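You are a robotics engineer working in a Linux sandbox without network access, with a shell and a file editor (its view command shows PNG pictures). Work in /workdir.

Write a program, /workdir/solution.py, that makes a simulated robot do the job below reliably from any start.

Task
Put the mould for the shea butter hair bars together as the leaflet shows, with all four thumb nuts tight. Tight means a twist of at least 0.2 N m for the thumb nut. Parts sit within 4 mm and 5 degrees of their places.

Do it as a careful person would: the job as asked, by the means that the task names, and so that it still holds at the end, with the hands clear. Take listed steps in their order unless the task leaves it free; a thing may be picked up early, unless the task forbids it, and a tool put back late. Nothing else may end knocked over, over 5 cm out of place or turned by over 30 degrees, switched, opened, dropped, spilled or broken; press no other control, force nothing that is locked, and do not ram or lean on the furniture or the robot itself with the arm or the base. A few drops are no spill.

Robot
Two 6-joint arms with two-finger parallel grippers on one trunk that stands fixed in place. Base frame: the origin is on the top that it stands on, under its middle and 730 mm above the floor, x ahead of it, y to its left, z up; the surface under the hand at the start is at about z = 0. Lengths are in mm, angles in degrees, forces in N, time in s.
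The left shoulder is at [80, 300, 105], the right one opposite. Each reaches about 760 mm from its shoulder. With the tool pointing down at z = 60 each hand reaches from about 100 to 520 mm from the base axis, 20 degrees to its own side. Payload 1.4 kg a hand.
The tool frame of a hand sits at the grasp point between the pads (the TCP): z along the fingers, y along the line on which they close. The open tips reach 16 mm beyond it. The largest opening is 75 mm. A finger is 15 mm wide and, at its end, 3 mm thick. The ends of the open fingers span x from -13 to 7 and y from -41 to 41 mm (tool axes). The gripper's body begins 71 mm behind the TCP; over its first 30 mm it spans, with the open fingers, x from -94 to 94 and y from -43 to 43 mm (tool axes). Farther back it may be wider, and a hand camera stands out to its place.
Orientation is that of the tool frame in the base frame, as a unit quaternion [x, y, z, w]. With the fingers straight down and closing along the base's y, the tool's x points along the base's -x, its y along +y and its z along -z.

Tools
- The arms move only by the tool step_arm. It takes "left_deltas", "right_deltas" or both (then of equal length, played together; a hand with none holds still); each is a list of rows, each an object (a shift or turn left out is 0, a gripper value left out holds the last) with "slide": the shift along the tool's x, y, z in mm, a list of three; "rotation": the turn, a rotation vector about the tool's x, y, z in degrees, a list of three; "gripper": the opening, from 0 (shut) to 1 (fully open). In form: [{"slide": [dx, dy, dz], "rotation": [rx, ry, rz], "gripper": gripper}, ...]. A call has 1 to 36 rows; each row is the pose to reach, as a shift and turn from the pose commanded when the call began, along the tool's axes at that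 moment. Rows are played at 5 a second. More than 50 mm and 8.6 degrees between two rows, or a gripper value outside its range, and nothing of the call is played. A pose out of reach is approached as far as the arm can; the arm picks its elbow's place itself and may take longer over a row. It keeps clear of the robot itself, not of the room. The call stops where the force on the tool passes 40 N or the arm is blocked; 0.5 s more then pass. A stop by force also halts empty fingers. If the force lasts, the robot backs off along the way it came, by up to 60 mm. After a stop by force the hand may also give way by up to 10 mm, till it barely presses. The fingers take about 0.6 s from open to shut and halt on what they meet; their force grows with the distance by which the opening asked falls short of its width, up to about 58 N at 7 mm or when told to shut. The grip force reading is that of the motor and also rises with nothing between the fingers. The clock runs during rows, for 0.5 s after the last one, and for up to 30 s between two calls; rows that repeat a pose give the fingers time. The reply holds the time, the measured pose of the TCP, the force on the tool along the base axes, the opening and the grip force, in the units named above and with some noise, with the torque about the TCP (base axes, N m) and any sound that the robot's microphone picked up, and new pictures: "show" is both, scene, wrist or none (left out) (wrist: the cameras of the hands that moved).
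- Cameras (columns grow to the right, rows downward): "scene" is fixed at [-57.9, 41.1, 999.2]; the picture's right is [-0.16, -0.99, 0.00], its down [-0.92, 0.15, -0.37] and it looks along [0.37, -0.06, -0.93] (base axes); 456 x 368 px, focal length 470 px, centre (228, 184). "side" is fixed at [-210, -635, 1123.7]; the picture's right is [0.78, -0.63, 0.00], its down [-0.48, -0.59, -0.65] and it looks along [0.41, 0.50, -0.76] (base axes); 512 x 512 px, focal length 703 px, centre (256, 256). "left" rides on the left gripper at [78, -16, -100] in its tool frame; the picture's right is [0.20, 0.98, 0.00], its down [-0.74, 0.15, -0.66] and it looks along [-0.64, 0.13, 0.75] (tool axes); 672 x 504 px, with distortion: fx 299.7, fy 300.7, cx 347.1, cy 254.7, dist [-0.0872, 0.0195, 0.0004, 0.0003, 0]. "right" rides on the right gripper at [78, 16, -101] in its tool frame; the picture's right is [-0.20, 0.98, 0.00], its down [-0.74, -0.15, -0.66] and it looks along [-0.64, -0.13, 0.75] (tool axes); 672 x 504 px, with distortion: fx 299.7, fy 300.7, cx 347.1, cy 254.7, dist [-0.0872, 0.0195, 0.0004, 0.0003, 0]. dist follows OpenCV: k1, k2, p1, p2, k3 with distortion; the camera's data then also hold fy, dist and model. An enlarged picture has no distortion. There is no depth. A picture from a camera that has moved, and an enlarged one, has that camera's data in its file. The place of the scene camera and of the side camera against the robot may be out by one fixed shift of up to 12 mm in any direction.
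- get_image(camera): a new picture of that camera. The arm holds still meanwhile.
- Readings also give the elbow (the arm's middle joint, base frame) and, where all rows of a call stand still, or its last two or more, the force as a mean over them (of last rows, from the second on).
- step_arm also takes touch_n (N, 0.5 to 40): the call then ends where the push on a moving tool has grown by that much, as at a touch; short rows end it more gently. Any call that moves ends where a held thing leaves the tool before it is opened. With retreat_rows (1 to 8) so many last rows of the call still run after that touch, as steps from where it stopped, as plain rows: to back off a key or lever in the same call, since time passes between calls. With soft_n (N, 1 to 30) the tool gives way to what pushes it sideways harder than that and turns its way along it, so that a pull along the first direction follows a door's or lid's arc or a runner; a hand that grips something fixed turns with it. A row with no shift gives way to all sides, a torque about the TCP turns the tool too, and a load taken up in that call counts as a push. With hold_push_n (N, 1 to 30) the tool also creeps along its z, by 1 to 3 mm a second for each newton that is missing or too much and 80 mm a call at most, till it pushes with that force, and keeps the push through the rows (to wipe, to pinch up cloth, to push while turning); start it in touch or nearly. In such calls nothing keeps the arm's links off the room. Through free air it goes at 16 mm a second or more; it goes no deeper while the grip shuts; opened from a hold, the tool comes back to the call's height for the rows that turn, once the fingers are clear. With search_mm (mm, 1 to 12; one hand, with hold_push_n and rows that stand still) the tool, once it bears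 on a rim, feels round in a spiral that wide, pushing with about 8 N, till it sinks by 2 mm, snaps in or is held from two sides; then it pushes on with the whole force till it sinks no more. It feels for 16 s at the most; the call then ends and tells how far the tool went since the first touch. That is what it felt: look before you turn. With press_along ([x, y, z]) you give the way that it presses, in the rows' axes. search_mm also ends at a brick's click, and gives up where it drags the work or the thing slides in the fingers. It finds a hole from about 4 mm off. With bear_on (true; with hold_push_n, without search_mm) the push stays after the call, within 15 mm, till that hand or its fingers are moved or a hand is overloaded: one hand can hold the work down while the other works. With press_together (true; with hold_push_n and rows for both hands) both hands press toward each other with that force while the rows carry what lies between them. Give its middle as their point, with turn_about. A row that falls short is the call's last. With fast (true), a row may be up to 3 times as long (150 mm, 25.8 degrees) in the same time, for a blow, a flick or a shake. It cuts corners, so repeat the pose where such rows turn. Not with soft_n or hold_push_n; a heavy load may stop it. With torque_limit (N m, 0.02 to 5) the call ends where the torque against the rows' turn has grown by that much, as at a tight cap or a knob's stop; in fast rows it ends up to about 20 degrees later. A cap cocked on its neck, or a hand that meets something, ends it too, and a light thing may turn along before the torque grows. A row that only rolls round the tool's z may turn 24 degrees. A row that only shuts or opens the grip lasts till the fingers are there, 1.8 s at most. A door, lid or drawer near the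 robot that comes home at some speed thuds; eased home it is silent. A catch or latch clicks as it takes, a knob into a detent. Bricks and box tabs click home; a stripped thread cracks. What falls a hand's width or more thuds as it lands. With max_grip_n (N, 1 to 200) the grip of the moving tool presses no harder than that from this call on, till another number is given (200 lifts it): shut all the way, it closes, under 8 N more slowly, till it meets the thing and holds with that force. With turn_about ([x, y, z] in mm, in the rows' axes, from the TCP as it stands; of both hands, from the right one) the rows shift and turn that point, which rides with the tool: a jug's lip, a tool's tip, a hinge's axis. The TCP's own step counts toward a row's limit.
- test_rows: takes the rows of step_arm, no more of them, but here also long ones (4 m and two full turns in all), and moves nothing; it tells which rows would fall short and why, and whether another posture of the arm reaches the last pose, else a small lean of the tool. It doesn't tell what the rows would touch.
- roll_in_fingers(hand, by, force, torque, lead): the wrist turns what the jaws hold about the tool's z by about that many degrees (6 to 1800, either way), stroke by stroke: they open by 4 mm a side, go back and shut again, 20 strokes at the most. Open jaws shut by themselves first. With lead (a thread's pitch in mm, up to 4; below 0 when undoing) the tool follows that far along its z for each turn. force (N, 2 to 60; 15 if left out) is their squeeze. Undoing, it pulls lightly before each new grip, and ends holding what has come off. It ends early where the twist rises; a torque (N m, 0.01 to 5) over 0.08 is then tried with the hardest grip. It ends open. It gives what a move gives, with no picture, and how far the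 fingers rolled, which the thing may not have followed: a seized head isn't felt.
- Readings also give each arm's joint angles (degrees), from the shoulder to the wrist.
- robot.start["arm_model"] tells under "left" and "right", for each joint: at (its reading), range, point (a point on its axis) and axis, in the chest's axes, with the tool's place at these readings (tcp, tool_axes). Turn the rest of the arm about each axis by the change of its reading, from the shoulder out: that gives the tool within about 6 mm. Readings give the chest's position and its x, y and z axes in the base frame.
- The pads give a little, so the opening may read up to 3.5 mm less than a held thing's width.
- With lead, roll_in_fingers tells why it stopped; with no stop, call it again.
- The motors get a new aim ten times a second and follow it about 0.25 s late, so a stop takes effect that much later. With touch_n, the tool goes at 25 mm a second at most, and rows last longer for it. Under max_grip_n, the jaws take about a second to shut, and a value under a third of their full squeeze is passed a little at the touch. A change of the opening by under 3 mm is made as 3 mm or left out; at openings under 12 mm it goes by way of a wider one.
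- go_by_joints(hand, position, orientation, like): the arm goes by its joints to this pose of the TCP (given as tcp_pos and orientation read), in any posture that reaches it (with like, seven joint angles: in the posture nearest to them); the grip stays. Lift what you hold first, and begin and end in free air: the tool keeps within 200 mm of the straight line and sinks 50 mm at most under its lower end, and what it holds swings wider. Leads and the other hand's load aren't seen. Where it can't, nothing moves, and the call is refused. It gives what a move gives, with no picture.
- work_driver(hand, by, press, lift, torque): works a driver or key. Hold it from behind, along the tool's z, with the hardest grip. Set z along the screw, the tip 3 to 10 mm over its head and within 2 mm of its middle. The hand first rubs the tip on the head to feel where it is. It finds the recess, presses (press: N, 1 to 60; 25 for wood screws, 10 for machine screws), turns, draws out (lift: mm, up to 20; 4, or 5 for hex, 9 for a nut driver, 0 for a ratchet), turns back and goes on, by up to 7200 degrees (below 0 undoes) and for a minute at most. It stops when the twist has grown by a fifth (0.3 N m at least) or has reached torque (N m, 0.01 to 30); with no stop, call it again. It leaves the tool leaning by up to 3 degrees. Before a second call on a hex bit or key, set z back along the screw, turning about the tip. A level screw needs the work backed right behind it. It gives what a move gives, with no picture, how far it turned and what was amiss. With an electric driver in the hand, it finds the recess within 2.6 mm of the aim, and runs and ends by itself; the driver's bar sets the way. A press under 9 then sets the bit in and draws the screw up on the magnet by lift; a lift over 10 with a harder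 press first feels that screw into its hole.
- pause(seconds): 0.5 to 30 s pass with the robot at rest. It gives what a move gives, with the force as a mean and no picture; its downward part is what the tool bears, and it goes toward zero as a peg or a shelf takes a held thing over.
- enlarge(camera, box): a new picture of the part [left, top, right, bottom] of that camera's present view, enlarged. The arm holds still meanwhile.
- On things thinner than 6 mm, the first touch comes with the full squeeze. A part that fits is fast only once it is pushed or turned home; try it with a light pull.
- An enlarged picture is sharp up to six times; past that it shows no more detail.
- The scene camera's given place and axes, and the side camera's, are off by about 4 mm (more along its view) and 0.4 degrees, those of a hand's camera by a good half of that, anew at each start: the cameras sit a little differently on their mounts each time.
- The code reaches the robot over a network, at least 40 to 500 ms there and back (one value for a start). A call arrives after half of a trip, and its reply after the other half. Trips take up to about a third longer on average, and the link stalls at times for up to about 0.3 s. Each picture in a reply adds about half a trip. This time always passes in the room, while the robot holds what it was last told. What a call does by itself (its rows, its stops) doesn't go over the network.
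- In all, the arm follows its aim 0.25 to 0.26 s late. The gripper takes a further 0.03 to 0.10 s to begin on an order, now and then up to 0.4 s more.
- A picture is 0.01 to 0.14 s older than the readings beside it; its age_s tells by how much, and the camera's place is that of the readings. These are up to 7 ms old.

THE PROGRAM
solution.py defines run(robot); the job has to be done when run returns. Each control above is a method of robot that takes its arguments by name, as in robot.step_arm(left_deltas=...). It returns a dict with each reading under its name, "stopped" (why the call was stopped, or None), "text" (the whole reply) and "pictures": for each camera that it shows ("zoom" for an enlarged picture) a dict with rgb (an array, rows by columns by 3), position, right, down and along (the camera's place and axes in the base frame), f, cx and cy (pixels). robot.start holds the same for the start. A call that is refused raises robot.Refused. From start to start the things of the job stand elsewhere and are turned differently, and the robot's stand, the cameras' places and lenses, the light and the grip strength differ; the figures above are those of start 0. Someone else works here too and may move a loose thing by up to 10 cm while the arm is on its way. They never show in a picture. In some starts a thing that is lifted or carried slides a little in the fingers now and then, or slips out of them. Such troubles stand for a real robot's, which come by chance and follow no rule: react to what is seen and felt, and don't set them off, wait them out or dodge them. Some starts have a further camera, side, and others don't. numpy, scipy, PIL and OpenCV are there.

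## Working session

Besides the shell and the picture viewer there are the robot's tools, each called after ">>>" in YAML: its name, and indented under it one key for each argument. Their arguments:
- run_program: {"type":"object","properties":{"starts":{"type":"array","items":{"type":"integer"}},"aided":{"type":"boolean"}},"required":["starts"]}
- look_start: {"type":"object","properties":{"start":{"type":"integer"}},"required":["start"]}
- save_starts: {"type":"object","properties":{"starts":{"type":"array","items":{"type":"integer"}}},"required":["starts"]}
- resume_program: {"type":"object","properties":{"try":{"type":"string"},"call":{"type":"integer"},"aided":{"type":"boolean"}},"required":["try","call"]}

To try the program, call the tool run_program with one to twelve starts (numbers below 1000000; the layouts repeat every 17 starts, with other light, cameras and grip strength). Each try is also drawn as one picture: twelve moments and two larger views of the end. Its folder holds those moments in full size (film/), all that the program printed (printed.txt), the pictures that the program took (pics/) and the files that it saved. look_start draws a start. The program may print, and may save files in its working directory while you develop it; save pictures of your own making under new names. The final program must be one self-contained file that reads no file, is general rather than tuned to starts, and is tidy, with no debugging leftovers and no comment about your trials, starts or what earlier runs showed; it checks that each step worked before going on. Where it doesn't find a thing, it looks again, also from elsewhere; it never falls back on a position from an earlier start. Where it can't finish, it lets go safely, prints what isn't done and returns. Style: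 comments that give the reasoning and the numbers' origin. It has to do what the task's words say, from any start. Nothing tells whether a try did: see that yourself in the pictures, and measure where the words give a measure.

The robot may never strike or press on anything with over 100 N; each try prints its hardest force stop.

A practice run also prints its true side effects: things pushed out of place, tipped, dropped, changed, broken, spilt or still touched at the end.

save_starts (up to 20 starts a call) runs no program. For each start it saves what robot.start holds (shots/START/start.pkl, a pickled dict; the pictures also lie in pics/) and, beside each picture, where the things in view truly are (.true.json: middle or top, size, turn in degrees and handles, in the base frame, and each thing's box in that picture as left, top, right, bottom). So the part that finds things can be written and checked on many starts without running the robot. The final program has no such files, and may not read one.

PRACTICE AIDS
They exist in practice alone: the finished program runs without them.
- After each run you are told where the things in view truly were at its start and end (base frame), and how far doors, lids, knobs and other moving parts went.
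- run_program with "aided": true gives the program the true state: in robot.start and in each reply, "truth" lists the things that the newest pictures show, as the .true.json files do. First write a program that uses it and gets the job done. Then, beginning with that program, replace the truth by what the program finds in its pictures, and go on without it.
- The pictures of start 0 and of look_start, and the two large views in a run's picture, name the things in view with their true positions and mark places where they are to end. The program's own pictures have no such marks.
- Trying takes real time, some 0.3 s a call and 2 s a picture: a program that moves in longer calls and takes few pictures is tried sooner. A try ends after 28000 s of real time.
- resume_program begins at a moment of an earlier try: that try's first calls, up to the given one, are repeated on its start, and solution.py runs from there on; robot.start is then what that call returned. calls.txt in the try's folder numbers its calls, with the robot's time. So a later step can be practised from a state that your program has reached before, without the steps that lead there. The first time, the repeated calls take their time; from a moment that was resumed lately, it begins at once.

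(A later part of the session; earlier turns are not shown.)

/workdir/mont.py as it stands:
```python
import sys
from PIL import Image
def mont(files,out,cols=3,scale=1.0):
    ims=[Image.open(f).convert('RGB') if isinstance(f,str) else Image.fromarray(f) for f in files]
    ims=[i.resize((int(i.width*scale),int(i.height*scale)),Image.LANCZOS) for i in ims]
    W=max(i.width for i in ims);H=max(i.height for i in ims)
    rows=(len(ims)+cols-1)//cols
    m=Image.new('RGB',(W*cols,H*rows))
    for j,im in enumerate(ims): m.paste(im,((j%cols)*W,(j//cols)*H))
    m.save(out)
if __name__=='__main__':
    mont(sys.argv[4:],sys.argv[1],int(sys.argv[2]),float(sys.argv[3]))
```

```bash
cd /workdir; for s in 7 13 5; do echo == $s; grep -v "in hand\|test_rows\|CHECKP\|nudge\| near \|at grasp\|reach across\|view left\|view right\|view own\|view watch" runs/019_start$s/log.txt | cut -c1-190; done
```

```text
== 7
   0    0.0 mount [  79.   -15.9 -100.8] match 0.99
   0    0.0 mount [ 76.5  18.2 -98.7] match 0.99
  10   25.7   view find le125/97/75 bl134/76/96 ba137/18/96 cr30/64/0 cr33/67/0 cr32/62/0 en31/52/11 en31/72/18 lo46/47/3 wa110/78/90 wa121/80/98 ba79/80/100 ba81/22/70 nu34/96/99 nu34/92/99
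  10   25.7 plan long right cost 1.7 spot 0 margin 6 grasp [-22.   0.  44.] [ 0.  0. -1.]
  10   25.7 plan long right cost 1.7 spot 0 margin 6 grasp [-22.   0.  44.] [ 0.  0. -1.]
  22   78.2 INJECT drop long [ 415.2 -314.3  128.6] True
  24   82.6 TROUBLE injected
  25   82.6 DROPPED long at [ 413.5 -300.   128.7]
  30   98.1   view find le125/97/75 bl92/99/100 ba52/88/100 cr40/100/100 cr37/100/99 cr34/95/67 en33/94/100 en23/84/99 lo74/49/87
  31   98.1   view find le125/97/75 bl92/99/100 ba52/88/100 cr40/100/100 cr37/100/99 cr34/95/67 en33/94/100 en23/84/99 lo261/68/100
  31   98.1 close in long known True kept False at [ 469.5 -309.2    1.6] up [1.0, 0.05, -0.0] y [0.0, 0.0, 1.0]
  33  108.3   view find le125/97/75 bl84/100/100 ba145/90/100 cr2/50/100 cr26/99/91 cr41/95/100 en42/99/100 en55/92/94 lo51/36/90 wa1/0/100 wa13/66/98 ba13/100/96 nu17/89/80
  34  108.3   view find le125/97/75 bl84/100/100 ba145/90/100 cr2/50/100 cr26/99/91 cr41/95/100 en42/99/100 en55/92/94 lo411/59/100 wa1/0/100 wa13/66/98 ba13/100/96 nu17/89/80
  34  108.3 close in long known True kept True at [ 469.9 -308.5    1.6] up [1.0, 0.06, -0.0] y [0.0, -0.0, 1.0]
  34  108.3 fetch long right cost 6.2 grasp [18. 16. 22.] [ 0. -1. -0.]
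  45  138.9 meeting first [ 8.5  8.7 11.1 11.9 12.5 23.1 25.5 28.  28.2 28.3 28.4 29.3 32.4 32.5 37.7 40.8 42.5 42.7 61.5]
  45  138.9 meeting cost 7.2 of which grasp 5.2 at [256.3  -2.8 173.6] up [0.35, 0.73, 0.59] grasp [-12.6  -0.   45.5] [-0.3  0.  -0.9]
  73  213.0 plan wall left cost 2.2 spot 0 margin 6 grasp [ 4.7 -0.  42. ] [-0.2  0.  -1. ]
  73  213.0 plan wall left cost 2.2 spot 0 margin 6 grasp [ 4.7 -0.  42. ] [-0.2  0.  -1. ]
  85  249.5 INJECT drop wall [430.2 341.1 134.5] True
  87  253.8 TROUBLE injected
  88  253.8 DROPPED wall at [430.7 343.4 136.4]
  91  263.2   view find le125/97/75 ba22/84/100 lo61/97/100 wa78/58/83 wa113/97/97 ba28/97/100 ba59/100/99 nu34/100/100 nu16/100/100
  92  263.2   view find le125/97/75 ba22/84/100 lo61/97/100 wa146/100/100 wa113/97/97 ba28/97/100 ba59/100/99 nu34/100/100 nu16/100/100
  92  263.2 close in wall known True kept False at [430.3 346.4  10. ] up [-0.15, -0.99, 0.0] y [0.0, -0.0, -1.0]
  94  273.9   view find le125/97/75 lo53/92/100 wa120/50/84 wa48/98/100 ba41/99/100 nu31/100/100
  95  273.9   view find le125/97/75 lo53/92/100 wa417/61/98 wa48/98/100 ba41/99/100 nu31/100/100
  95  273.9 close in wall known True kept False at [430.8 346.8   9.8] up [0.15, 0.99, -0.0] y [0.0, -0.0, 1.0]
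  97  286.5   view find le125/97/75 ba1/0/100 wa171/78/97 wa158/97/98 nu36/97/96 nu35/100/99
  98  286.5   view find le125/97/75 ba1/0/100 wa241/70/91 wa158/97/98 nu36/97/96 nu35/100/99
  98  286.5 close in wall known True kept False at [351.  184.6  25.5] up [0.01, -0.01, 1.0] y [1.0, -0.09, -0.01]
 100  298.9   view find le125/97/75 bl18/87/98 ba60/65/92 en3/100/87 en3/100/84 lo25/100/100 wa159/41/79 wa40/99/100 ba32/100/100 ba48/100/99 nu42/95/99 nu21/88/96 nu45/100/97 nu8/85/100
 101  298.9   view find le125/97/75 bl18/87/98 ba60/65/92 en3/100/87 en3/100/84 lo25/100/100 wa209/86/100 wa40/99/100 ba32/100/100 ba48/100/99 nu42/95/99 nu21/88/96 nu45/100/97 nu8/85/100
 101  298.9 close in wall known True kept True at [352.7 183.2  23.3] up [-0.0, -0.0, 1.0] y [1.0, -0.1, 0.0]
 101  298.9 plan wall left cost 7.3 spot 0 margin 6 grasp [-7.4  0.  42.5] [ 0.3  0.  -0.9]
 114  334.3 line up [-1.  -3.4  0.1] [-3.8 -3.1  0.2] height 49.4 worst 4.00 leeway 19.0
 117  339.8 line up [-0.5  0.6 -0. ] [ 0.2 -0.1 -0.1] height 4.9 worst 0.98 leeway 19.4
 120  345.0 line up [ 0.9 -0.9 -0. ] [-0.  -0.4 -0. ] height 4.7 worst 1.35 leeway 19.2
 123  350.1 line up [ 0.9 -1.6 -0. ] [-0.4 -0.5  0.2] height 9.1 worst 2.27 leeway 19.1
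 126  355.2 line up [ 0.9 -1.4 -0. ] [-0.4 -0.4 -0.2] height 7.8 worst 2.02 leeway 19.1
 129  360.4 line up [ 0.  -0.7 -0. ] [-0.3 -0.4  0.1] height 10.3 worst 0.88 leeway 19.1
 132  365.2 dipped -4.1 [-0.7 -0.1 61.3]
 135  373.0 lowered [ 0.2 -0.1  0.6] 0.8
 139  380.1 placed [-0.  -0.1  0.5] [ 0.1  0.1 -0.1] match 0.96
 142  388.4 plan cross right cost 0.4 spot 0 margin 6 grasp [-2.  0. 63.] [ 0.  0. -1.]
 143  388.4 plan cross right cost 0.4 spot 0 margin 6 grasp [-2.  0. 63.] [ 0.  0. -1.]
 154  420.0 INJECT drop cross [ 162.  -413.5  148.4] False
 155  422.2 step_arm -> right joints allow a turn about the tool's z of: [60.0, -160.0] | heard: thud
 156  424.4 TROUBLE injected
 157  424.4 DROPPED cross at [ 162.3 -413.4  148.5]
 161  439.9   view find le125/97/75 bl100/100/100 ba53/89/70 cr32/40/25 cr33/86/100 cr30/86/100 en32/92/82 en30/82/81
 162  439.9   view find le125/97/75 bl100/100/100 ba53/89/70 cr54/100/100 cr33/86/100 cr30/86/100 en32/92/82 en30/82/81
 162  439.9 close in cross known True kept False at [ 275.2 -333.7   32.9] up [-0.01, 0.01, 1.0] y [-1.0, -0.03, -0.01]
 165  456.0   view find le125/97/75 bl115/100/100 ba101/93/85 cr27/62/0 cr47/96/100 cr40/96/100 en40/95/95 en35/97/96 wa82/100/100 nu1/100/100
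 166  456.0   view find le125/97/75 bl115/100/100 ba101/93/85 cr211/76/100 cr47/96/100 cr40/96/100 en40/95/95 en35/97/96 wa82/100/100 nu1/100/100
 166  456.0 close in cross known True kept True at [ 273.2 -330.2   35. ] up [-0.0, -0.0, 1.0] y [-1.0, -0.04, -0.0]
 167  456.0 plan cross right cost 3.5 spot 0 margin 6 grasp [ 2. -0. 63.] [-0.  0. -1.]
== 13
   0    0.0 mount [ 78.4 -16.6 -98.4] match 0.99
   0    0.0 mount [ 75.7  18.4 -98.9] match 0.99
  10   25.1   view find le171/98/64 bl58/94/100 ba163/88/100 cr14/100/1 cr14/100/0 cr14/100/0 en36/89/0 en36/77/0 lo50/42/0 wa49/100/99 wa49/100/98 ba76/97/99 ba75/100/100 nu36/96/100 nu34/1
  10   25.1 plan end left cost 0.8 spot 0 margin 6 grasp [-2.  0. 45.] [ 0.  0. -1.]
  10   25.1 plan end left cost 0.8 spot 0 margin 6 grasp [-2.  0. 45.] [ 0.  0. -1.]
  26   83.8 INJECT drop end [234.8  27.5 133.2] True
  28   88.1 TROUBLE injected
  29   88.1 DROPPED end at [234.6  27.2 132.1]
  32   98.0   view find le171/98/64 bl98/100/100 ba76/87/100 cr38/100/100 cr39/100/100 cr41/99/100 en24/80/99 en21/55/99 lo54/97/100
  33   98.0   view find le171/98/64 bl98/100/100 ba76/87/100 cr38/100/100 cr39/100/100 cr41/99/100 en175/98/96 en21/55/99 lo54/97/100
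  33   98.0 close in end known True kept False at [247.3  23.5  28.9] up [0.82, 0.14, 0.56] y [0.56, 0.05, -0.83]
  36  115.0   view find le171/98/64 bl100/87/100 ba88/90/88 cr50/96/100 cr52/93/100 cr46/98/100 en39/60/49 en40/44/88 lo59/92/100 wa1/100/100 ba15/91/100 ba21/100/99 nu23/94/79 nu17/83/69
  37  115.0   view find le171/98/64 bl100/87/100 ba88/90/88 cr50/96/100 cr52/93/100 cr46/98/100 en184/99/39 en40/44/88 lo59/92/100 wa1/100/100 ba15/91/100 ba21/100/99 nu23/94/79 nu17/83/69
  37  115.0 close in end known True kept True at [247.2  23.9  29.1] up [0.82, 0.14, 0.56] y [0.56, 0.04, -0.83]
  37  115.0 TROUBLE no hand can take the end wall as it lies
  37  115.0 TROUBLE no hand can take the end wall as it lies
  37  115.0 TROUBLE no hand can take the end wall as it lies
  37  115.0 TROUBLE no hand can take the end wall as it lies
  37  115.0 TROUBLE no hand can take the end wall as it lies
  37  115.0 TROUBLE no hand can take the end wall as it lies
  37  115.0 plan bar left cost 0.4 spot 0 margin 6 grasp [-2.  0. 19.] [ 0.  0. -1.]
  37  115.0 plan bar left cost 0.3 spot 0 margin 6 grasp [-2.  0. 19.] [ 0.  0. -1.]
  50  162.8 INJECT drop bar [130.3 664.1 123. ] True
  52  166.9 TROUBLE injected
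  53  166.9 DROPPED bar at [131.3 663.2 121.9]
  57  180.0   view find le171/98/64 bl1/100/100 ba53/65/100 wa28/97/100 wa106/100/100 ba43/100/100 ba68/26/62 nu33/100/100 nu41/97/100 nu37/98/99
  58  180.0   view find le171/98/64 bl1/100/100 ba53/65/100 wa28/97/100 wa106/100/100 ba43/100/100 ba187/99/99 nu33/100/100 nu41/97/100 nu37/98/99
  58  180.0 close in bar known True kept False at [128.8 675.    7. ] up [0.0, 0.0, 1.0] y [-0.84, 0.55, -0.0]
  60  188.8   view find le171/98/64 ba39/100/100 ba71/63/89 nu43/100/100 nu48/88/99 nu30/96/99
  61  188.8   view find le171/98/64 ba39/100/100 ba269/96/100 nu43/100/100 nu48/88/99 nu30/96/99
  61  188.8 close in bar known True kept True at [128.7 675.    7. ] up [0.0, 0.0, 1.0] y [-0.84, 0.55, 0.0]
  61  188.8 plan bar left cost 2.2 spot 0 margin 6 grasp [-7.4  0.  20.5] [ 0.3  0.  -0.9]
  80  242.6 plan nut left cost 0.4 spot 0 margin 6 grasp [-0.3 -2.  19. ] [ 0.  0. -1.]
  80  242.6 plan nut left cost 0.4 spot 0 margin 6 grasp [-0.3 -2.  19. ] [ 0.  0. -1.]
  92  277.4 INJECT drop nut [129.2 665.5 174.4] True
  93  279.6 step_arm -> left joints allow a turn about the tool's z of: [120.0, -110.0] | heard: thud
  94  281.8 TROUBLE injected
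  95  281.8 DROPPED nut at [129.4 666.1 175.4]
  99  294.9 close in nut known False kept False at [129.4 666.1 175.4] up [0.64, -0.77, 0.07] y [-0.07, 0.04, 1.0]
 101  303.9   view find le171/98/64 wa4/100/100 ba42/20/67 ba64/14/0 nu43/96/100 nu46/39/96 nu41/93/100
 102  303.9   view find le171/98/64 wa4/100/100 ba42/20/67 ba64/14/0 nu43/96/100 nu41/93/100
 102  303.9 close in nut known False kept False at [ 66.9 523.6  13.1] up [0.93, -0.37, 0.0] y [-0.0, 0.0, 1.0]
 104  315.0   view find le171/98/64 wa55/98/99 wa99/100/99 ba3/66/100 ba79/3/0 nu3/100/100 nu56/16/23 nu42/100/99
 105  315.0   view find le171/98/64 wa55/98/99 wa99/100/99 ba3/66/100 ba79/3/0 nu3/100/100 nu116/49/100 nu42/100/99
 105  315.0 close in nut known True kept False at [231.6 594.6  11.1] up [0.02, 0.01, 1.0] y [-0.0, 1.0, -0.01]
 107  325.6   view find le171/98/64 ba9/63/100 wa62/98/100 wa131/98/99 ba62/18/88 ba70/38/0 nu40/93/100 nu42/99/100 nu38/100/100
 108  325.6   view find le171/98/64 ba9/63/100 wa62/98/100 wa131/98/99 ba62/18/88 ba70/38/0 nu40/93/100 nu131/60/100 nu38/100/100
 108  325.6 close in nut known True kept True at [236.  596.    7.6] up [0.01, 0.01, 1.0] y [-0.0, 1.0, -0.01]
 108  325.6 plan nut left cost 3.7 spot 0 margin 6 grasp [-2.  0. 19.] [ 0.  0. -1.]
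== 5
   0    0.0 mount [ 76.8 -13.8 -97.5] match 0.99
   0    0.0 mount [ 79.4  16.3 -99.7] match 0.99
  10   24.4   view find le176/99/77 bl132/99/95 ba210/93/100 cr32/81/7 cr32/73/0 cr32/78/0 en15/87/0 en16/100/4 lo19/57/4 wa117/99/98 wa107/99/96 ba74/100/100 ba75/100/100 nu32/100/99 nu37/9
  10   24.4 plan end right cost 0.6 spot 0 margin 6 grasp [ 2. -0. 45.] [-0.  0. -1.]
  10   24.4 plan end right cost 0.6 spot 0 margin 6 grasp [ 2. -0. 45.] [-0.  0. -1.]
  25   82.3 INJECT drop end [ 160.3 -414.6  139.4] True
  26   84.2 step_arm -> right joints allow a turn about the tool's z of: [70.0, -120.0] | heard: thud
  27   86.1 TROUBLE injected
  28   86.1 DROPPED end at [ 156.9 -418.8  140.5]
  32  100.6   view find le176/99/77 bl43/100/100 cr37/100/99 cr40/99/96 cr40/99/100 en32/78/54 en49/92/88 lo47/91/100
  33  100.6   view find le176/99/77 bl43/100/100 cr37/100/99 cr40/99/96 cr40/99/100 en86/45/94 en49/92/88 lo47/91/100
  33  100.6 close in end known True kept False at [ 263.1 -564.7   22.5] up [-0.0, 0.0, 1.0] y [-0.99, -0.12, 0.0]
  36  115.9   view find le176/99/77 bl12/100/98 cr10/100/100 cr12/78/100 cr9/92/100 en28/54/87 en2/100/100 lo2/95/100
  37  115.9   view find le176/99/77 bl12/100/98 cr10/100/100 cr12/78/100 cr9/92/100 en2/100/100 lo2/95/100
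  37  115.9 close in end known False kept False at [ 345.4 -574.2   31.7] up [0.17, -0.14, 0.98] y [-0.84, 0.5, 0.21]
  39  125.5   view find le176/99/77 bl4/71/100 en44/35/44
  40  125.5   view find le176/99/77 bl4/71/100 en257/78/62
  40  125.5 close in end known True kept False at [ 175.  -439.1    4. ] up [0.93, 0.38, 0.0] y [-0.0, 0.0, 1.0]
  43  144.4   view find le176/99/77 bl107/97/100 ba38/100/100 cr31/89/100 cr29/88/100 cr30/94/99 en32/55/83 en30/100/91 lo8/84/100 nu3/100/100
  44  144.4   view find le176/99/77 bl107/97/100 ba38/100/100 cr31/89/100 cr29/88/100 cr30/94/99 en281/80/98 en30/100/91 lo8/84/100 nu3/100/100
  44  144.4 close in end known True kept True at [ 176.3 -438.1    4. ] up [0.93, 0.38, 0.0] y [-0.0, 0.0, 1.0]
  45  144.4 fetch end right cost 4.0 grasp [28.  13.5 22.5] [-0. -1. -0.]
  56  175.6 meeting first [15.7 15.8 15.8 16.  16.  16.1 16.1 16.1 16.1 16.2 16.2 16.2 16.2 16.3 16.4 16.4 16.4 16.4 16.4 16.5]
  56  175.6 meeting cost 15.2 of which grasp 14.5 at [324.9   1.2 253.8] up [-0.67, 0.65, 0.36] grasp [-19.6   0.   46.3] [ 0.3 -0.  -0.9]
  82  237.8 plan bar left cost 1.9 spot 0 margin 6 grasp [ 2. -0. 19.] [-0.  0. -1.]
  82  237.8 plan bar left cost 1.9 spot 0 margin 6 grasp [ 2. -0. 19.] [-0.  0. -1.]
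  93  265.0 INJECT drop bar [159.1  42.7 125.2] False
  94  266.8 step_arm -> left joints allow a turn about the tool's z of: [90.0, -150.0] | heard: thud
  95  268.8 TROUBLE injected
  96  268.8 DROPPED bar at [158.1  42.8 125.8]
  99  275.5   view find le176/99/77 bl20/92/89 ba149/86/100 cr1/0/100 en76/94/76 lo12/61/100 wa103/98/97 wa63/91/95 ba42/44/0 nu41/100/100 nu44/96/100 nu22/94/95
 100  275.5   view find le176/99/77 bl20/92/89 ba149/86/100 cr1/0/100 en76/94/76 lo12/61/100 wa103/98/97 wa63/91/95 ba246/99/100 nu41/100/100 nu44/96/100 nu22/94/95
 100  275.5 close in bar known True kept False at [151.2  45.4   7. ] up [-0.0, 0.0, 1.0] y [-0.99, 0.14, -0.0]
 102  286.0   view find le176/99/77 bl58/99/100 ba101/97/100 cr8/100/100 cr6/100/100 cr4/100/100 en45/99/51 lo1/100/100 ba51/35/0 nu34/96/100 nu36/96/100
 103  286.0   view find le176/99/77 bl58/99/100 ba101/97/100 cr8/100/100 cr6/100/100 cr4/100/100 en45/99/51 lo1/100/100 ba274/97/97 nu34/96/100 nu36/96/100
 103  286.0 close in bar known True kept True at [151.3  45.4   7. ] up [-0.0, 0.0, 1.0] y [-0.99, 0.14, -0.0]
 103  286.0 plan bar right cost 0.9 spot 0 margin 6 grasp [-2.  0. 19.] [ 0.  0. -1.]
 125  346.4 plan nut left cost 0.7 spot 0 margin 6 grasp [-0.3  2.  19. ] [ 0. -0. -1.]
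 126  346.4 plan nut left cost 0.3 spot 0 margin 6 grasp [-0.3  2.  19. ] [ 0. -0. -1.]
 137  372.4 INJECT drop nut [236.4 225.5 170.7] True
 138  374.3 step_arm -> left joints allow a turn about the tool's z of: [120.0, -10.0] | heard: thud
 139  376.3 TROUBLE injected
 140  376.3 DROPPED nut at [235.6 225.7 171. ]
 143  383.9   view find le176/99/77 bl31/92/100 ba142/91/100 cr6/77/100 cr8/98/100 cr5/94/100 en20/96/48 lo2/100/100 wa160/85/99 wa50/99/94 ba15/100/100 ba77/98/100 nu42/43/0 nu39/76/99
 144  383.9   view find le176/99/77 bl31/92/100 ba142/91/100 cr6/77/100 cr8/98/100 cr5/94/100 en20/96/48 lo2/100/100 wa160/85/99 wa50/99/94 ba15/100/100 ba77/98/100 nu39/76/99
 144  383.9 close in nut known False kept False at [253.5 273.7   7.6] up [-0.0, 0.0, 1.0] y [0.0, 1.0, -0.0]
 147  398.2   view find le176/99/77 ba117/86/100 en46/99/53 wa167/99/92 wa89/97/93 ba58/88/93 nu23/84/13 nu105/33/6 nu49/100/100
 148  398.2   view find le176/99/77 ba117/86/100 en46/99/53 wa167/99/92 wa89/97/93 ba58/88/93 nu23/84/13 nu118/44/68 nu49/100/100
 148  398.2 close in nut known True kept False at [251.8 273.5   8.7] up [-0.23, 0.03, -0.97] y [-0.0, -1.0, -0.03]
 151  413.1   view find le176/99/77 bl16/93/87 ba101/88/100 en69/93/95 lo5/100/100 wa112/99/98 wa87/93/97 ba52/100/100 nu36/100/74 nu19/59/39 nu25/95/100 nu25/90/97
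 152  413.1   view find le176/99/77 bl16/93/87 ba101/88/100 en69/93/95 lo5/100/100 wa112/99/98 wa87/93/97 ba52/100/100 nu36/100/74 nu176/56/87 nu25/95/100 nu25/90/97
 152  413.1 close in nut known True kept False at [248.3 273.8  16.5] up [0.98, 0.09, 0.17] y [-0.17, -0.04, 0.98]
 154  424.7   view find le176/99/77 ba55/89/100 en14/100/44 wa134/96/94 wa73/86/99 ba41/100/100 nu40/83/99 nu48/60/76 nu33/100/69
 155  424.7   view find le176/99/77 ba55/89/100 en14/100/44 wa134/96/94 wa73/86/99 ba41/100/100 nu40/83/99 nu33/100/69
 155  424.7 close in nut known False kept False at [254.7 277.3  14.6] up [-0.02, -0.71, 0.71] y [0.02, 0.71, 0.71]
 157  436.8   view find le176/99/77 bl30/84/97 ba81/76/100 cr12/80/63 cr11/94/78 en34/97/80 en9/100/33 lo14/59/100 wa110/95/95 wa74/90/97 ba5/77/99 ba27/99/100 nu43/100/99 nu28/48/50 nu42/96
 158  436.8   view find le176/99/77 bl30/84/97 ba81/76/100 cr12/80/63 cr11/94/78 en34/97/80 en9/100/33 lo14/59/100 wa110/95/95 wa74/90/97 ba5/77/99 ba27/99/100 nu43/100/99 nu125/41/71 nu42/9
 158  436.8 close in nut known True kept False at [246.4 285.2  15.5] up [-0.2, -0.74, 0.64] y [-0.05, 0.66, 0.75]
 161  449.3   view find le176/99/77 ba89/95/100 en56/99/85 wa145/95/98 wa93/94/86 ba54/85/99 nu19/93/62 nu21/82/97 nu31/99/99 nu38/100/48
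 162  449.3   view find le176/99/77 ba89/95/100 en56/99/85 wa145/95/98 wa93/94/86 ba54/85/99 nu19/93/62 nu120/25/87 nu31/99/99 nu38/100/48
 162  449.3 close in nut known True kept False at [253.2 259.3  20.7] up [0.66, 0.75, -0.0] y [0.0, 0.0, 1.0]
 170  474.8   view find le178/69/78 bl131/100/100 ba210/97/100 cr13/99/100 cr12/100/100 cr32/93/100 en19/95/95 en35/94/94 lo46/90/100 wa116/99/97 wa107/99/97 ba44/100/100 ba76/100/100 nu32/1
 174  474.8   view find le300/52/72 bl185/80/100 ba277/88/100 cr49/92/100 cr49/91/100 cr49/98/100 en58/96/74 en54/86/100 lo83/99/99 wa160/96/99 wa117/99/99 ba103/94/100 ba79/81/88 nu39/100/9
 178  502.9   view find le300/52/72 en11/100/62 wa93/98/81 wa99/93/96 nu31/100/100 nu31/75/91 nu32/100/99
 179  502.9   view find le300/52/72 en11/100/62 wa93/98/81 wa99/93/96 nu31/100/100 nu122/49/100 nu32/100/99
 179  502.9 close in nut known True kept False at [379.3 452.9   7.5] up [0.53, -0.77, 0.35] y [-0.22, 0.28, 0.93]
 181  512.2   view find le300/52/72 ba6/83/100 wa107/96/96 wa86/94/91 nu35/95/98 nu52/62/88
 182  512.2   view find le300/52/72 ba6/83/100 wa107/96/96 wa86/94/91 nu35/95/98
 182  512.2 close in nut known False kept False at [366.9 456.3  30.6] up [-0.95, -0.29, 0.08] y [-0.07, -0.02, -1.0]
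 184  520.0   view find le300/52/72 wa22/100/91 wa65/93/99 ba47/99/100 nu45/96/95 nu48/52/75 nu45/99/100
 185  520.0   view find le300/52/72 wa22/100/91 wa65/93/99 ba47/99/100 nu45/96/95 nu114/71/96 nu45/99/100
 185  520.0 close in nut known True kept False at [377.8 445.3  17.3] up [-0.44, -0.89, -0.14] y [0.06, 0.13, -0.99]
 187  527.1 close in nut known False kept False at [378.1 446.   16.6] up [-0.43, -0.89, -0.13] y [0.06, 0.12, -0.99]
 189  536.2   view find le300/52/72 bl8/72/88 ba45/85/100 lo4/100/100 wa84/99/98 wa6/90/100 ba1/100/100 nu45/98/99 nu61/70/100 nu34/100/99
 190  536.2   view find le300/52/72 bl8/72/88 ba45/85/100 lo4/100/100 wa84/99/98 wa6/90/100 ba1/100/100 nu45/98/99 nu87/47/100 nu34/100/99
 190  536.2 close in nut known True kept False at [510.9 272.4   7.6] up [0.0, -0.0, 1.0] y [-0.0, 1.0, 0.0]
 192  545.8   view find le300/52/72 wa15/93/99 wa170/98/90 nu40/100/50 nu44/52/32 nu49/99/99
 193  545.8   view find le300/52/72 wa15/93/99 wa170/98/90 nu40/100/50 nu39/87/100 nu49/99/99
 193  545.8 close in nut known True kept True at [510.6 272.4   7.5] up [0.0, -0.0, 1.0] y [-0.0, 1.0, 0.0]
 193  545.8 plan nut left cost 6.9 spot 0 margin 6 grasp [-0.3 -2.  19. ] [ 0.  0. -1.]
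```

```bash
cd /workdir; sed -n '/^  61 /,/^  80 /p' runs/019_start13/log.txt | cut -c1-200; python3 mont.py v/m.png 3 0.9 runs/019_start7/o0091.jpg runs/019_start7/o0092.jpg runs/019_start7/o0094.jpg runs/019_start7/o0095.jpg runs/019_start7/o0097.jpg runs/019_start7/o0098.jpg
```

```text
  61  188.8   view find le171/98/64 ba39/100/100 ba269/96/100 nu43/100/100 nu48/88/99 nu30/96/99
  61  188.8 close in bar known True kept True at [128.7 675.    7. ] up [0.0, 0.0, 1.0] y [-0.84, 0.55, 0.0]
  61  188.8 CHECKPOINT bar ['300404', '189284'] 291
  61  188.8 plan bar left cost 2.2 spot 0 margin 6 grasp [-7.4  0.  20.5] [ 0.3  0.  -0.9]
  62  188.8   view right bl14/92/89 ba81/92/100 en7/100/9 en6/66/57 lo6/100/100 wa5/100/58 wa4/100/78 ba14/100/100 ba15/100/96 nu18/93/90 nu9/100/53 nu16/89/69 nu16/92/63
  64  199.2   view left wa31/99/100 wa65/98/98 ba41/100/100 nu44/100/16 nu52/99/100
  66  203.5   view left wa2/100/100 wa44/95/83 ba87/100/100 nu50/100/17 nu55/99/100 nu76/94/99
  66  203.5 near [-0.6  0.3 -0.4] [-0.1  0.1  0.1]
  68  207.7   view left wa33/97/100 ba96/99/100 nu52/97/16 nu80/99/100 nu68/97/64
  68  207.7 at grasp [-1.2 -1.1 -0.8] [-0.2  0.2  0.1]
  70  213.7 RECOVERED, in hand bar errand True
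  73  223.5 in hand 0.3 mm 0.2 deg, match 1.00
  73  223.5   view left ba49/100/100 ba87/100/70 nu51/100/99
  75  229.3 in hand 0.1 mm 0.1 deg, match 1.00
  75  229.3   view left ba135/99/99 ba87/100/80 nu81/93/71 nu6/100/100
  79  238.7   view left ba119/100/99 ba83/100/99 nu74/100/100
  80  242.6 plan nut left cost 0.4 spot 0 margin 6 grasp [-0.3 -2.  19. ] [ 0.  0. -1.]
```

View /workdir/v/m.png

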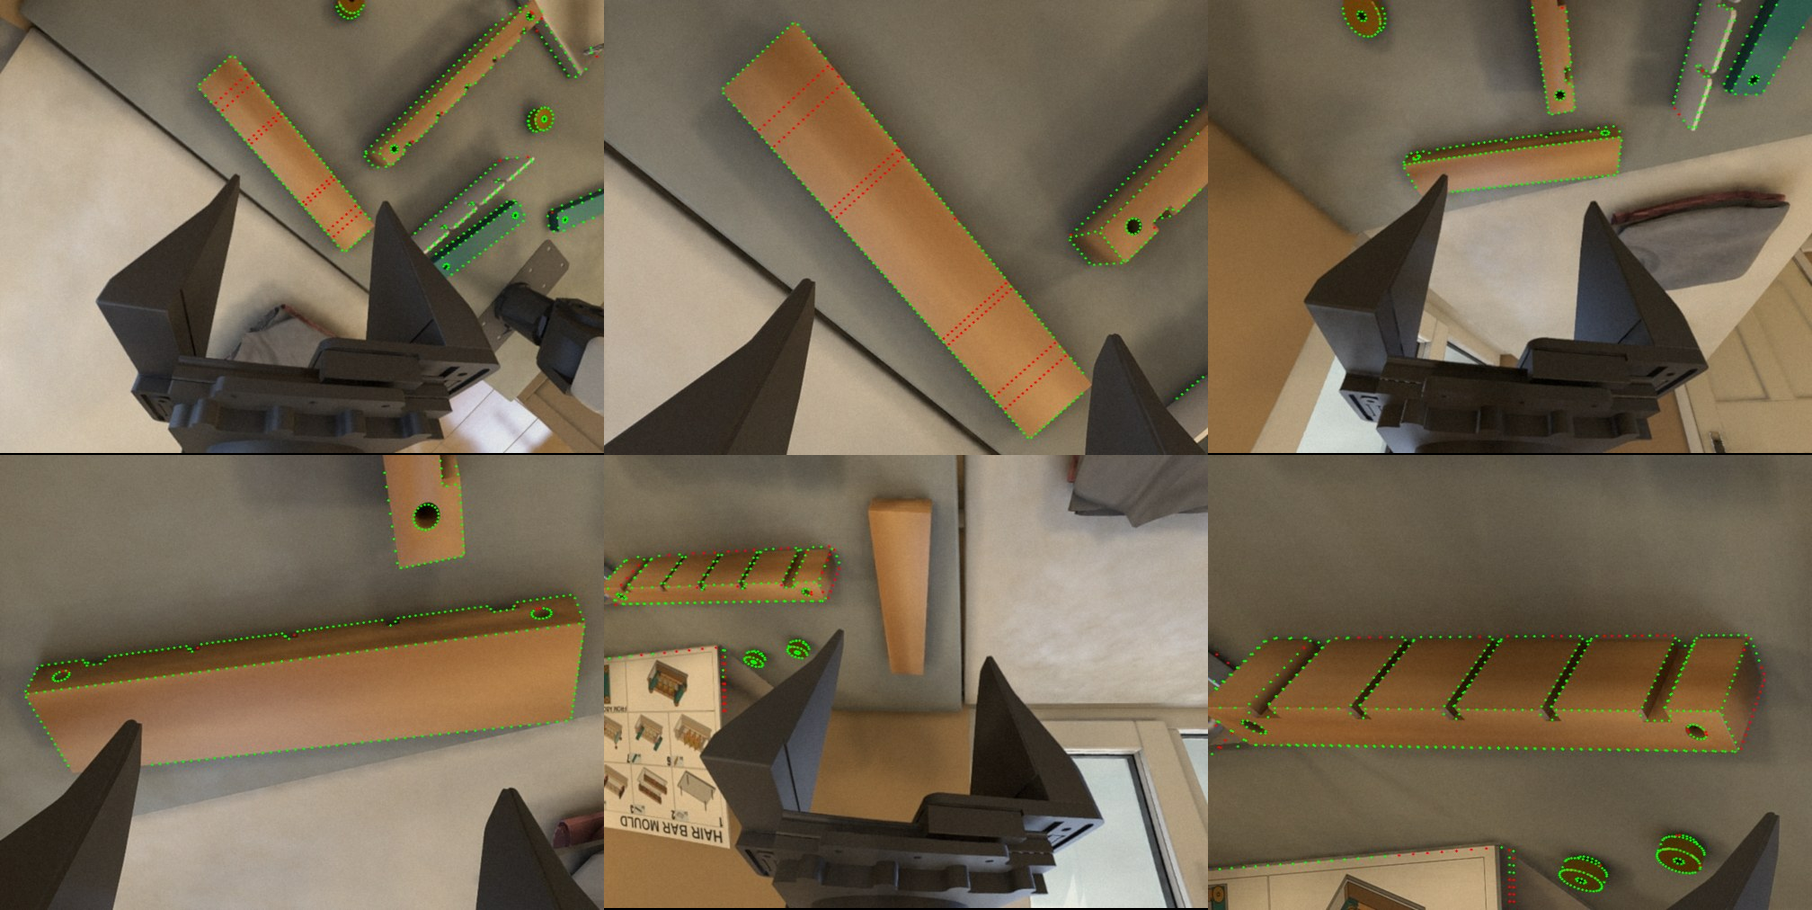

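```bash
cd /workdir; ls; wc -l src/*.py; cat build.sh; cat src/f_find.py
```

```text
__pycache__
a.txt
an1.py
an10.py
an11.py
an12.py
an13.py
an2.py
an3.py
an4.py
an5.py
an6.py
an7.py
an8.py
an9.py
b.txt
build.sh
bundle.py
bundle2.py
chk.py
crop.py
dev_draw.py
dev_hand.py
dev_head.py
dev_search0.py
devlib.py
e1.py
e2.py
e3.py
e4.py
edit.py
exp1.py
exp2.py
exp3.py
exp4.py
exp_base.py
layouts.pkl
log11.pkl
m1.py
m2.py
mem.txt
mklay.py
monitor.sh
mont.py
names.py
old
pics
plot.py
r_drop.py
r_drop2.py
r_exp5.py
r_full.py
r_inj.py
r_mix.py
r_nut.py
r_survey.py
replay.py
runs
shots
show.py
solution.py
src
start0
t1.py
t10.py
t11.py
t12.py
t13.py
t14.py
t15.py
t16.py
t17.py
t18.py
t19.py
t2.py
t20.py
t21.py
t22.py
t23.py
t24.py
t25.py
t3.py
t4.py
t5.py
t6.py
t7.py
t8.py
t9.py
tl.py
v
   170 src/a_geom.py
   215 src/b_shapes.py
   159 src/c_sight.py
   305 src/d_world.py
   318 src/e_arm.py
   178 src/f_find.py
   205 src/g_plan.py
   287 src/h_survey.py
   668 src/i_job.py
  2505 total
#!/bin/bash
# usage: build.sh file...   (dev build)
cd /workdir; cat src/a_*.py dev_head.py src/[b-z]_*.py "$@" > solution.py; python3 -m py_compile solution.py && echo built $(wc -l < solution.py)


# ----------------------------------------------------------------------------------------------
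# Finding a thing whose place is not known.
# ----------------------------------------------------------------------------------------------
HALF_TURN = flat_pose(0, 0, 0, 180)


def at_rest(kind, roll):
    """The pose of a thing that has rolled by so much about its length and rests on the table, over the origin."""
    (middle, half), T = SHAPES[kind].room[0], pose(turn=(roll, 0, 0))
    return shifted(T, np.abs(T[2, :3]) @ half * UP - T[:3, :3] @ middle)


def top_face(kind, rest):
    """Of the face that shows most from above, or of a thin part's broad face: its middle, points on its rim, the
    rim's way and its outward normal at each, and the face's two sizes."""
    middle, half = SHAPES[kind].room[0]
    axis = 1 if half[1] < 5 else int(np.argmax(np.abs(rest[2, :3]) / half))
    (a, b), (u, v) = np.delete(2 * half, axis), np.delete(rest[:3, :3], axis, 1).T
    middle = apply(rest, middle) + rest[:3, axis] * math.copysign(half[axis], rest[2, axis])
    if kind == "nut" and axis == 2:
        outward = np.array([math.cos(t) * u + math.sin(t) * v for t in np.radians(np.arange(0, 360, 30))])
        return middle, middle + a / 2 * outward, cross(UP, outward), outward, (a, b)
    rim = [(middle + side * out * far / 2 + share * way * length, way, side * out)
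           for way, length, out, far in ((u, a, v, b), (v, b, u, a)) for side in (-1, 1)
           for share in np.linspace(-0.5, 0.5, 2 * int(np.clip(length / 25, 2, 7)) + 1)[1::2]]
    return (middle, *np.transpose(rim, (1, 0, 2)), (a, b))


def sweep(world, view, kind, rest, low, high):
    """Lays a thing's top face all over this stretch of the table, at all turns. Returns (score, pose) for the
    places where its colour is inside and not outside and there are edges along its rim, the best first."""
    middle, rim, ways, outward, sizes = top_face(kind, rest)
    colour, back = SHAPES[kind].colour, inverse(view.camera.pose())
    points = np.vstack([rim, rim + 4 * ways, rim - min(8, min(sizes) / 3) * outward, rim + 8 * outward]).astype(np.float32)
    step = float(np.clip(min(sizes) / 2.5, 8, 16))
    turn_step = min(360.0, math.degrees(step / (max(sizes) / 2)))
    places = np.stack(np.meshgrid(*[np.arange(a, b, step) for a, b in zip(low, high)]), -1).reshape(-1, 2)
    seen = apply(back, np.c_[places, np.zeros(len(places))] + middle)
    keep = view.shows(seen, -20)
    scale = view.focal[0] / np.median(seen[keep, 2]) if keep.any() else 1.0
    maps = view.maps([colour], max(1.5, 0.6 * step * scale))
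    places = places[keep & (look_up(maps, DIRECTIONS, np.clip(view.project(seen), 12, (view.width - 12, view.height - 12))) > 0.25)]
    yaws = [0] if kind == "nut" and rest[2, 2] ** 2 > 0.5 else np.arange(0, 180 if abs(rest[2, :3]).max() > 0.99 else 360, turn_step)
    tries = np.array([(x, y, yaw) for yaw in yaws for x, y in places], np.float32).reshape(-1, 3)

    def score(some):
        flat = (points[:, 0] + 1j * points[:, 1]) * np.exp(1j * np.radians(some[:, 2:])) + some[:, :1] + 1j * some[:, 1:2]
        where = np.stack([flat.real, flat.imag, np.broadcast_to(points[:, 2], flat.shape)], -1)
        on, ahead, inside, outside = np.split(view.project(apply(back, where)), 4, 1)
        edges = look_up(maps, (direction_bin(ahead - on) + DIRECTIONS // 2) % DIRECTIONS, on).mean(1)
        inside, outside = look_up(maps, DIRECTIONS, inside).mean(1), look_up(maps, DIRECTIONS, outside).mean(1)
        return inside * (2 * edges + (0 if colour == "grey" else 1 - outside))

    def best_apart(distance, most):
        scores = np.concatenate([score(tries[i:i + 4000]) for i in range(0, len(tries), 4000)])
        order, chosen = np.argsort(-scores)[:3000], []
        while len(order) and len(chosen) < most:
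            chosen.append(order[0])
            order = order[np.linalg.norm(tries[order, :2] - tries[order[0], :2], axis=1) > distance]
        return tries[chosen], scores[chosen]

    if not len(tries):
        return []
    for share in (0.5, 0.25):
        tries = np.repeat(best_apart(2 * share * step, 60)[0], 40, 0)
        tries = tries + share * world.random.normal(size=tries.shape) * (step, step, turn_step * (len(yaws) > 1))
        maps = view.maps([colour], max(1.5, 0.6 * share * step * scale))
    return [(s, flat_pose(x, y, 0, yaw) @ rest) for (x, y, yaw), s in zip(*best_apart(0.8 * min(sizes) + 5, 30))]


def taken(world, view, T, shape, beneath=()):
    """Whether a thing with this pose would be inside or behind one that is known already, and is not beneath it."""
    middle = apply(T, shape.middle)
    for other in world.present():
        inside = np.abs(apply(inverse(other.pose()), middle) - other.shape.middle) < other.shape.size / 2 + (4, 4, 12)
        if inside.all() and other not in beneath:
            return True
    return world.hidden(view, (middle + np.abs(T[2, :3]) @ shape.size / 2 * UP)[None])[0]


def face_grooves(world, view, thing):
    """Turns a wall round if the picture has the grooves' mouths along the other edge of its top. They differ in
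    colour from the top beside them; plain wood does not. Returns whether it turned the wall."""
    notches = np.array(thing.shape.notches)
    rows = np.array([notches * (side, side, 1) + (x, 0, 0.2) for side in (1, -1) for x in (0, -9, 9)])
    where = apply(thing.pose(), rows)
    seen = apply(inverse(view.camera.pose()), where)
    clear = (view.shows(seen) & ~world.hidden(view, where.reshape(-1, 3)).reshape(rows.shape[:2])).reshape(2, 3, -1).all(1)
    if not clear.any(1).all():
        return False
    logs = np.log(view.read(view.smooth, view.project(seen)) + 10).reshape(2, 3, -1, 3)
    contrast = np.linalg.norm(logs[:, 0] - logs[:, 1:].mean(1), axis=-1)
    own, other = (contrast * clear).sum(1) / clear.sum(1)
    TRACE("grooves", thing.kind, own, other)  # DBG
    if other > 1.5 * own + 0.03:
        thing.turn_round()
        return True
    return False


def find(world, view, thing, riders, low, high, roll=0):
    """Searches the picture for a thing between these corners of the table, and checks the likeliest places with
    the whole shape and what rides on it. Returns whether it was found."""
    for member in [thing] + riders:
        member.known = False
    guesses = sweep(world, view, thing.kind, at_rest(thing.kind, roll), low, high)
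    guesses = [T for _, T in guesses if not taken(world, view, T, thing.shape)][:5]
    saved, best, best_state = world.save(), 0.5, None    # wrong places score below 0.45, right ones above 0.6
    for T in guesses:
        for turned in (T, T @ HALF_TURN) if riders else (T,):
            thing.lie(turned, 5, 4)
            for rider in riders:
                rider.known = True
            measure(world, view, [thing] + riders)
            if thing.agrees() and thing.shape.notches and face_grooves(world, view, thing):
                measure(world, view, [thing])
            seen = [t for t in [thing] + riders if t.in_view()]
            quality = np.mean([t.match * min(1.0, t.fill / 0.7) for t in seen]) if thing.agrees() else 0
            TRACE("guess", thing.kind, thing.pose(), thing.count, thing.match, thing.fill, quality)  # DBG
            if quality > best:
                best, best_state = quality, world.save()
            world.restore(saved)
        if best > 0.7:
            break
    world.restore(best_state or saved)
    for member in [thing] + riders:
        member.known = best_state is not None
    return thing.known


def look_alikes(part, T, heading):
    """The poses that fill the same box as T does. The top and the bottom of a wall look much the same; one that
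    stands is taken to be upright, and one that has toppled to point the way that it did before."""
    about = pose(part.shape.room[0][0])
    turns = [(0, 0, 0), (180, 0, 0), (0, 180, 0), (0, 0, 180)][:4 if part.shape.notches else 2]
    poses = [T @ about @ pose(turn=turn) @ inverse(about) for turn in turns]
    if part.kind == "bar":    # it is the same either way up
        return [max(poses, key=lambda P: P[2, 2])]
    if part.shape.notches:
        return [P for P in poses if (P[2, 2] if abs(P[2, 2]) > 0.5 else P[:3, 0] @ heading) > 0]
    return poses


def much_the_same(part, T):
    """Whether a part is within 6 mm and 10 degrees of a pose, whatever its turn about its own z."""
    now = part.pose()
    return (np.linalg.norm(apply(T, part.shape.middle) - part.middle()) < 6 and now[:3, 2] @ T[:3, 2] > 0.985
            and (now[:3, 1] @ T[:3, 1] > 0 or not part.shape.notches))


def choose(world, view, part, poses):
    """Gives a part that one of these poses for which the picture speaks most, if it speaks for any. Each is tried
    as it is and as if the part leant on something. Returns whether a known part has kept its pose."""
    saved, best, best_state, before = world.save(), 0, None, part.pose() if part.known else None
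    for T, leaning in [(None, False)] * part.known + list(itertools.product(poses, (False, True))):
        if T is not None:
            part.lie(T, 4, 3)
            part.loosen(leaning * np.array([0, 0, 4, 7, 7, 0]), parents_axes=True)
        measure(world, view, [part])
        sunk = -apply(part.pose(), hull_points(part.shape))[:, 2].min()    # into the table
        evidence = part.evidence * (1.15 if T is None else 0.8 if leaning else 1) * ramp(sunk, 10, 2)    # more freedom fits more
        TRACE("choice", part.kind, part.pose(), T is None, leaning, part.count, part.match, part.fill, evidence)  # DBG
        if part.agrees() and evidence > best:
            best, best_state = evidence, world.save()
        world.restore(saved)
    world.restore(best_state or saved)
    part.known = best_state is not None
    return part.known and before is not None and much_the_same(part, before)


def whole_view(robot, name, camera):
    """A fixed camera's picture at twice its size, put together from four enlarged quarters."""
    height, width = robot.start["pictures"][name]["rgb"].shape[:2]
    tiles = [[robot.enlarge(camera=name, box=[left, top, left + width // 2, top + height // 2])["pictures"]["zoom"]
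              for left in (0, width // 2)] for top in (0, height // 2)]
    return View({**tiles[0][0], "rgb": np.vstack([np.hstack([tile["rgb"] for tile in row]) for row in tiles])}, camera)
```

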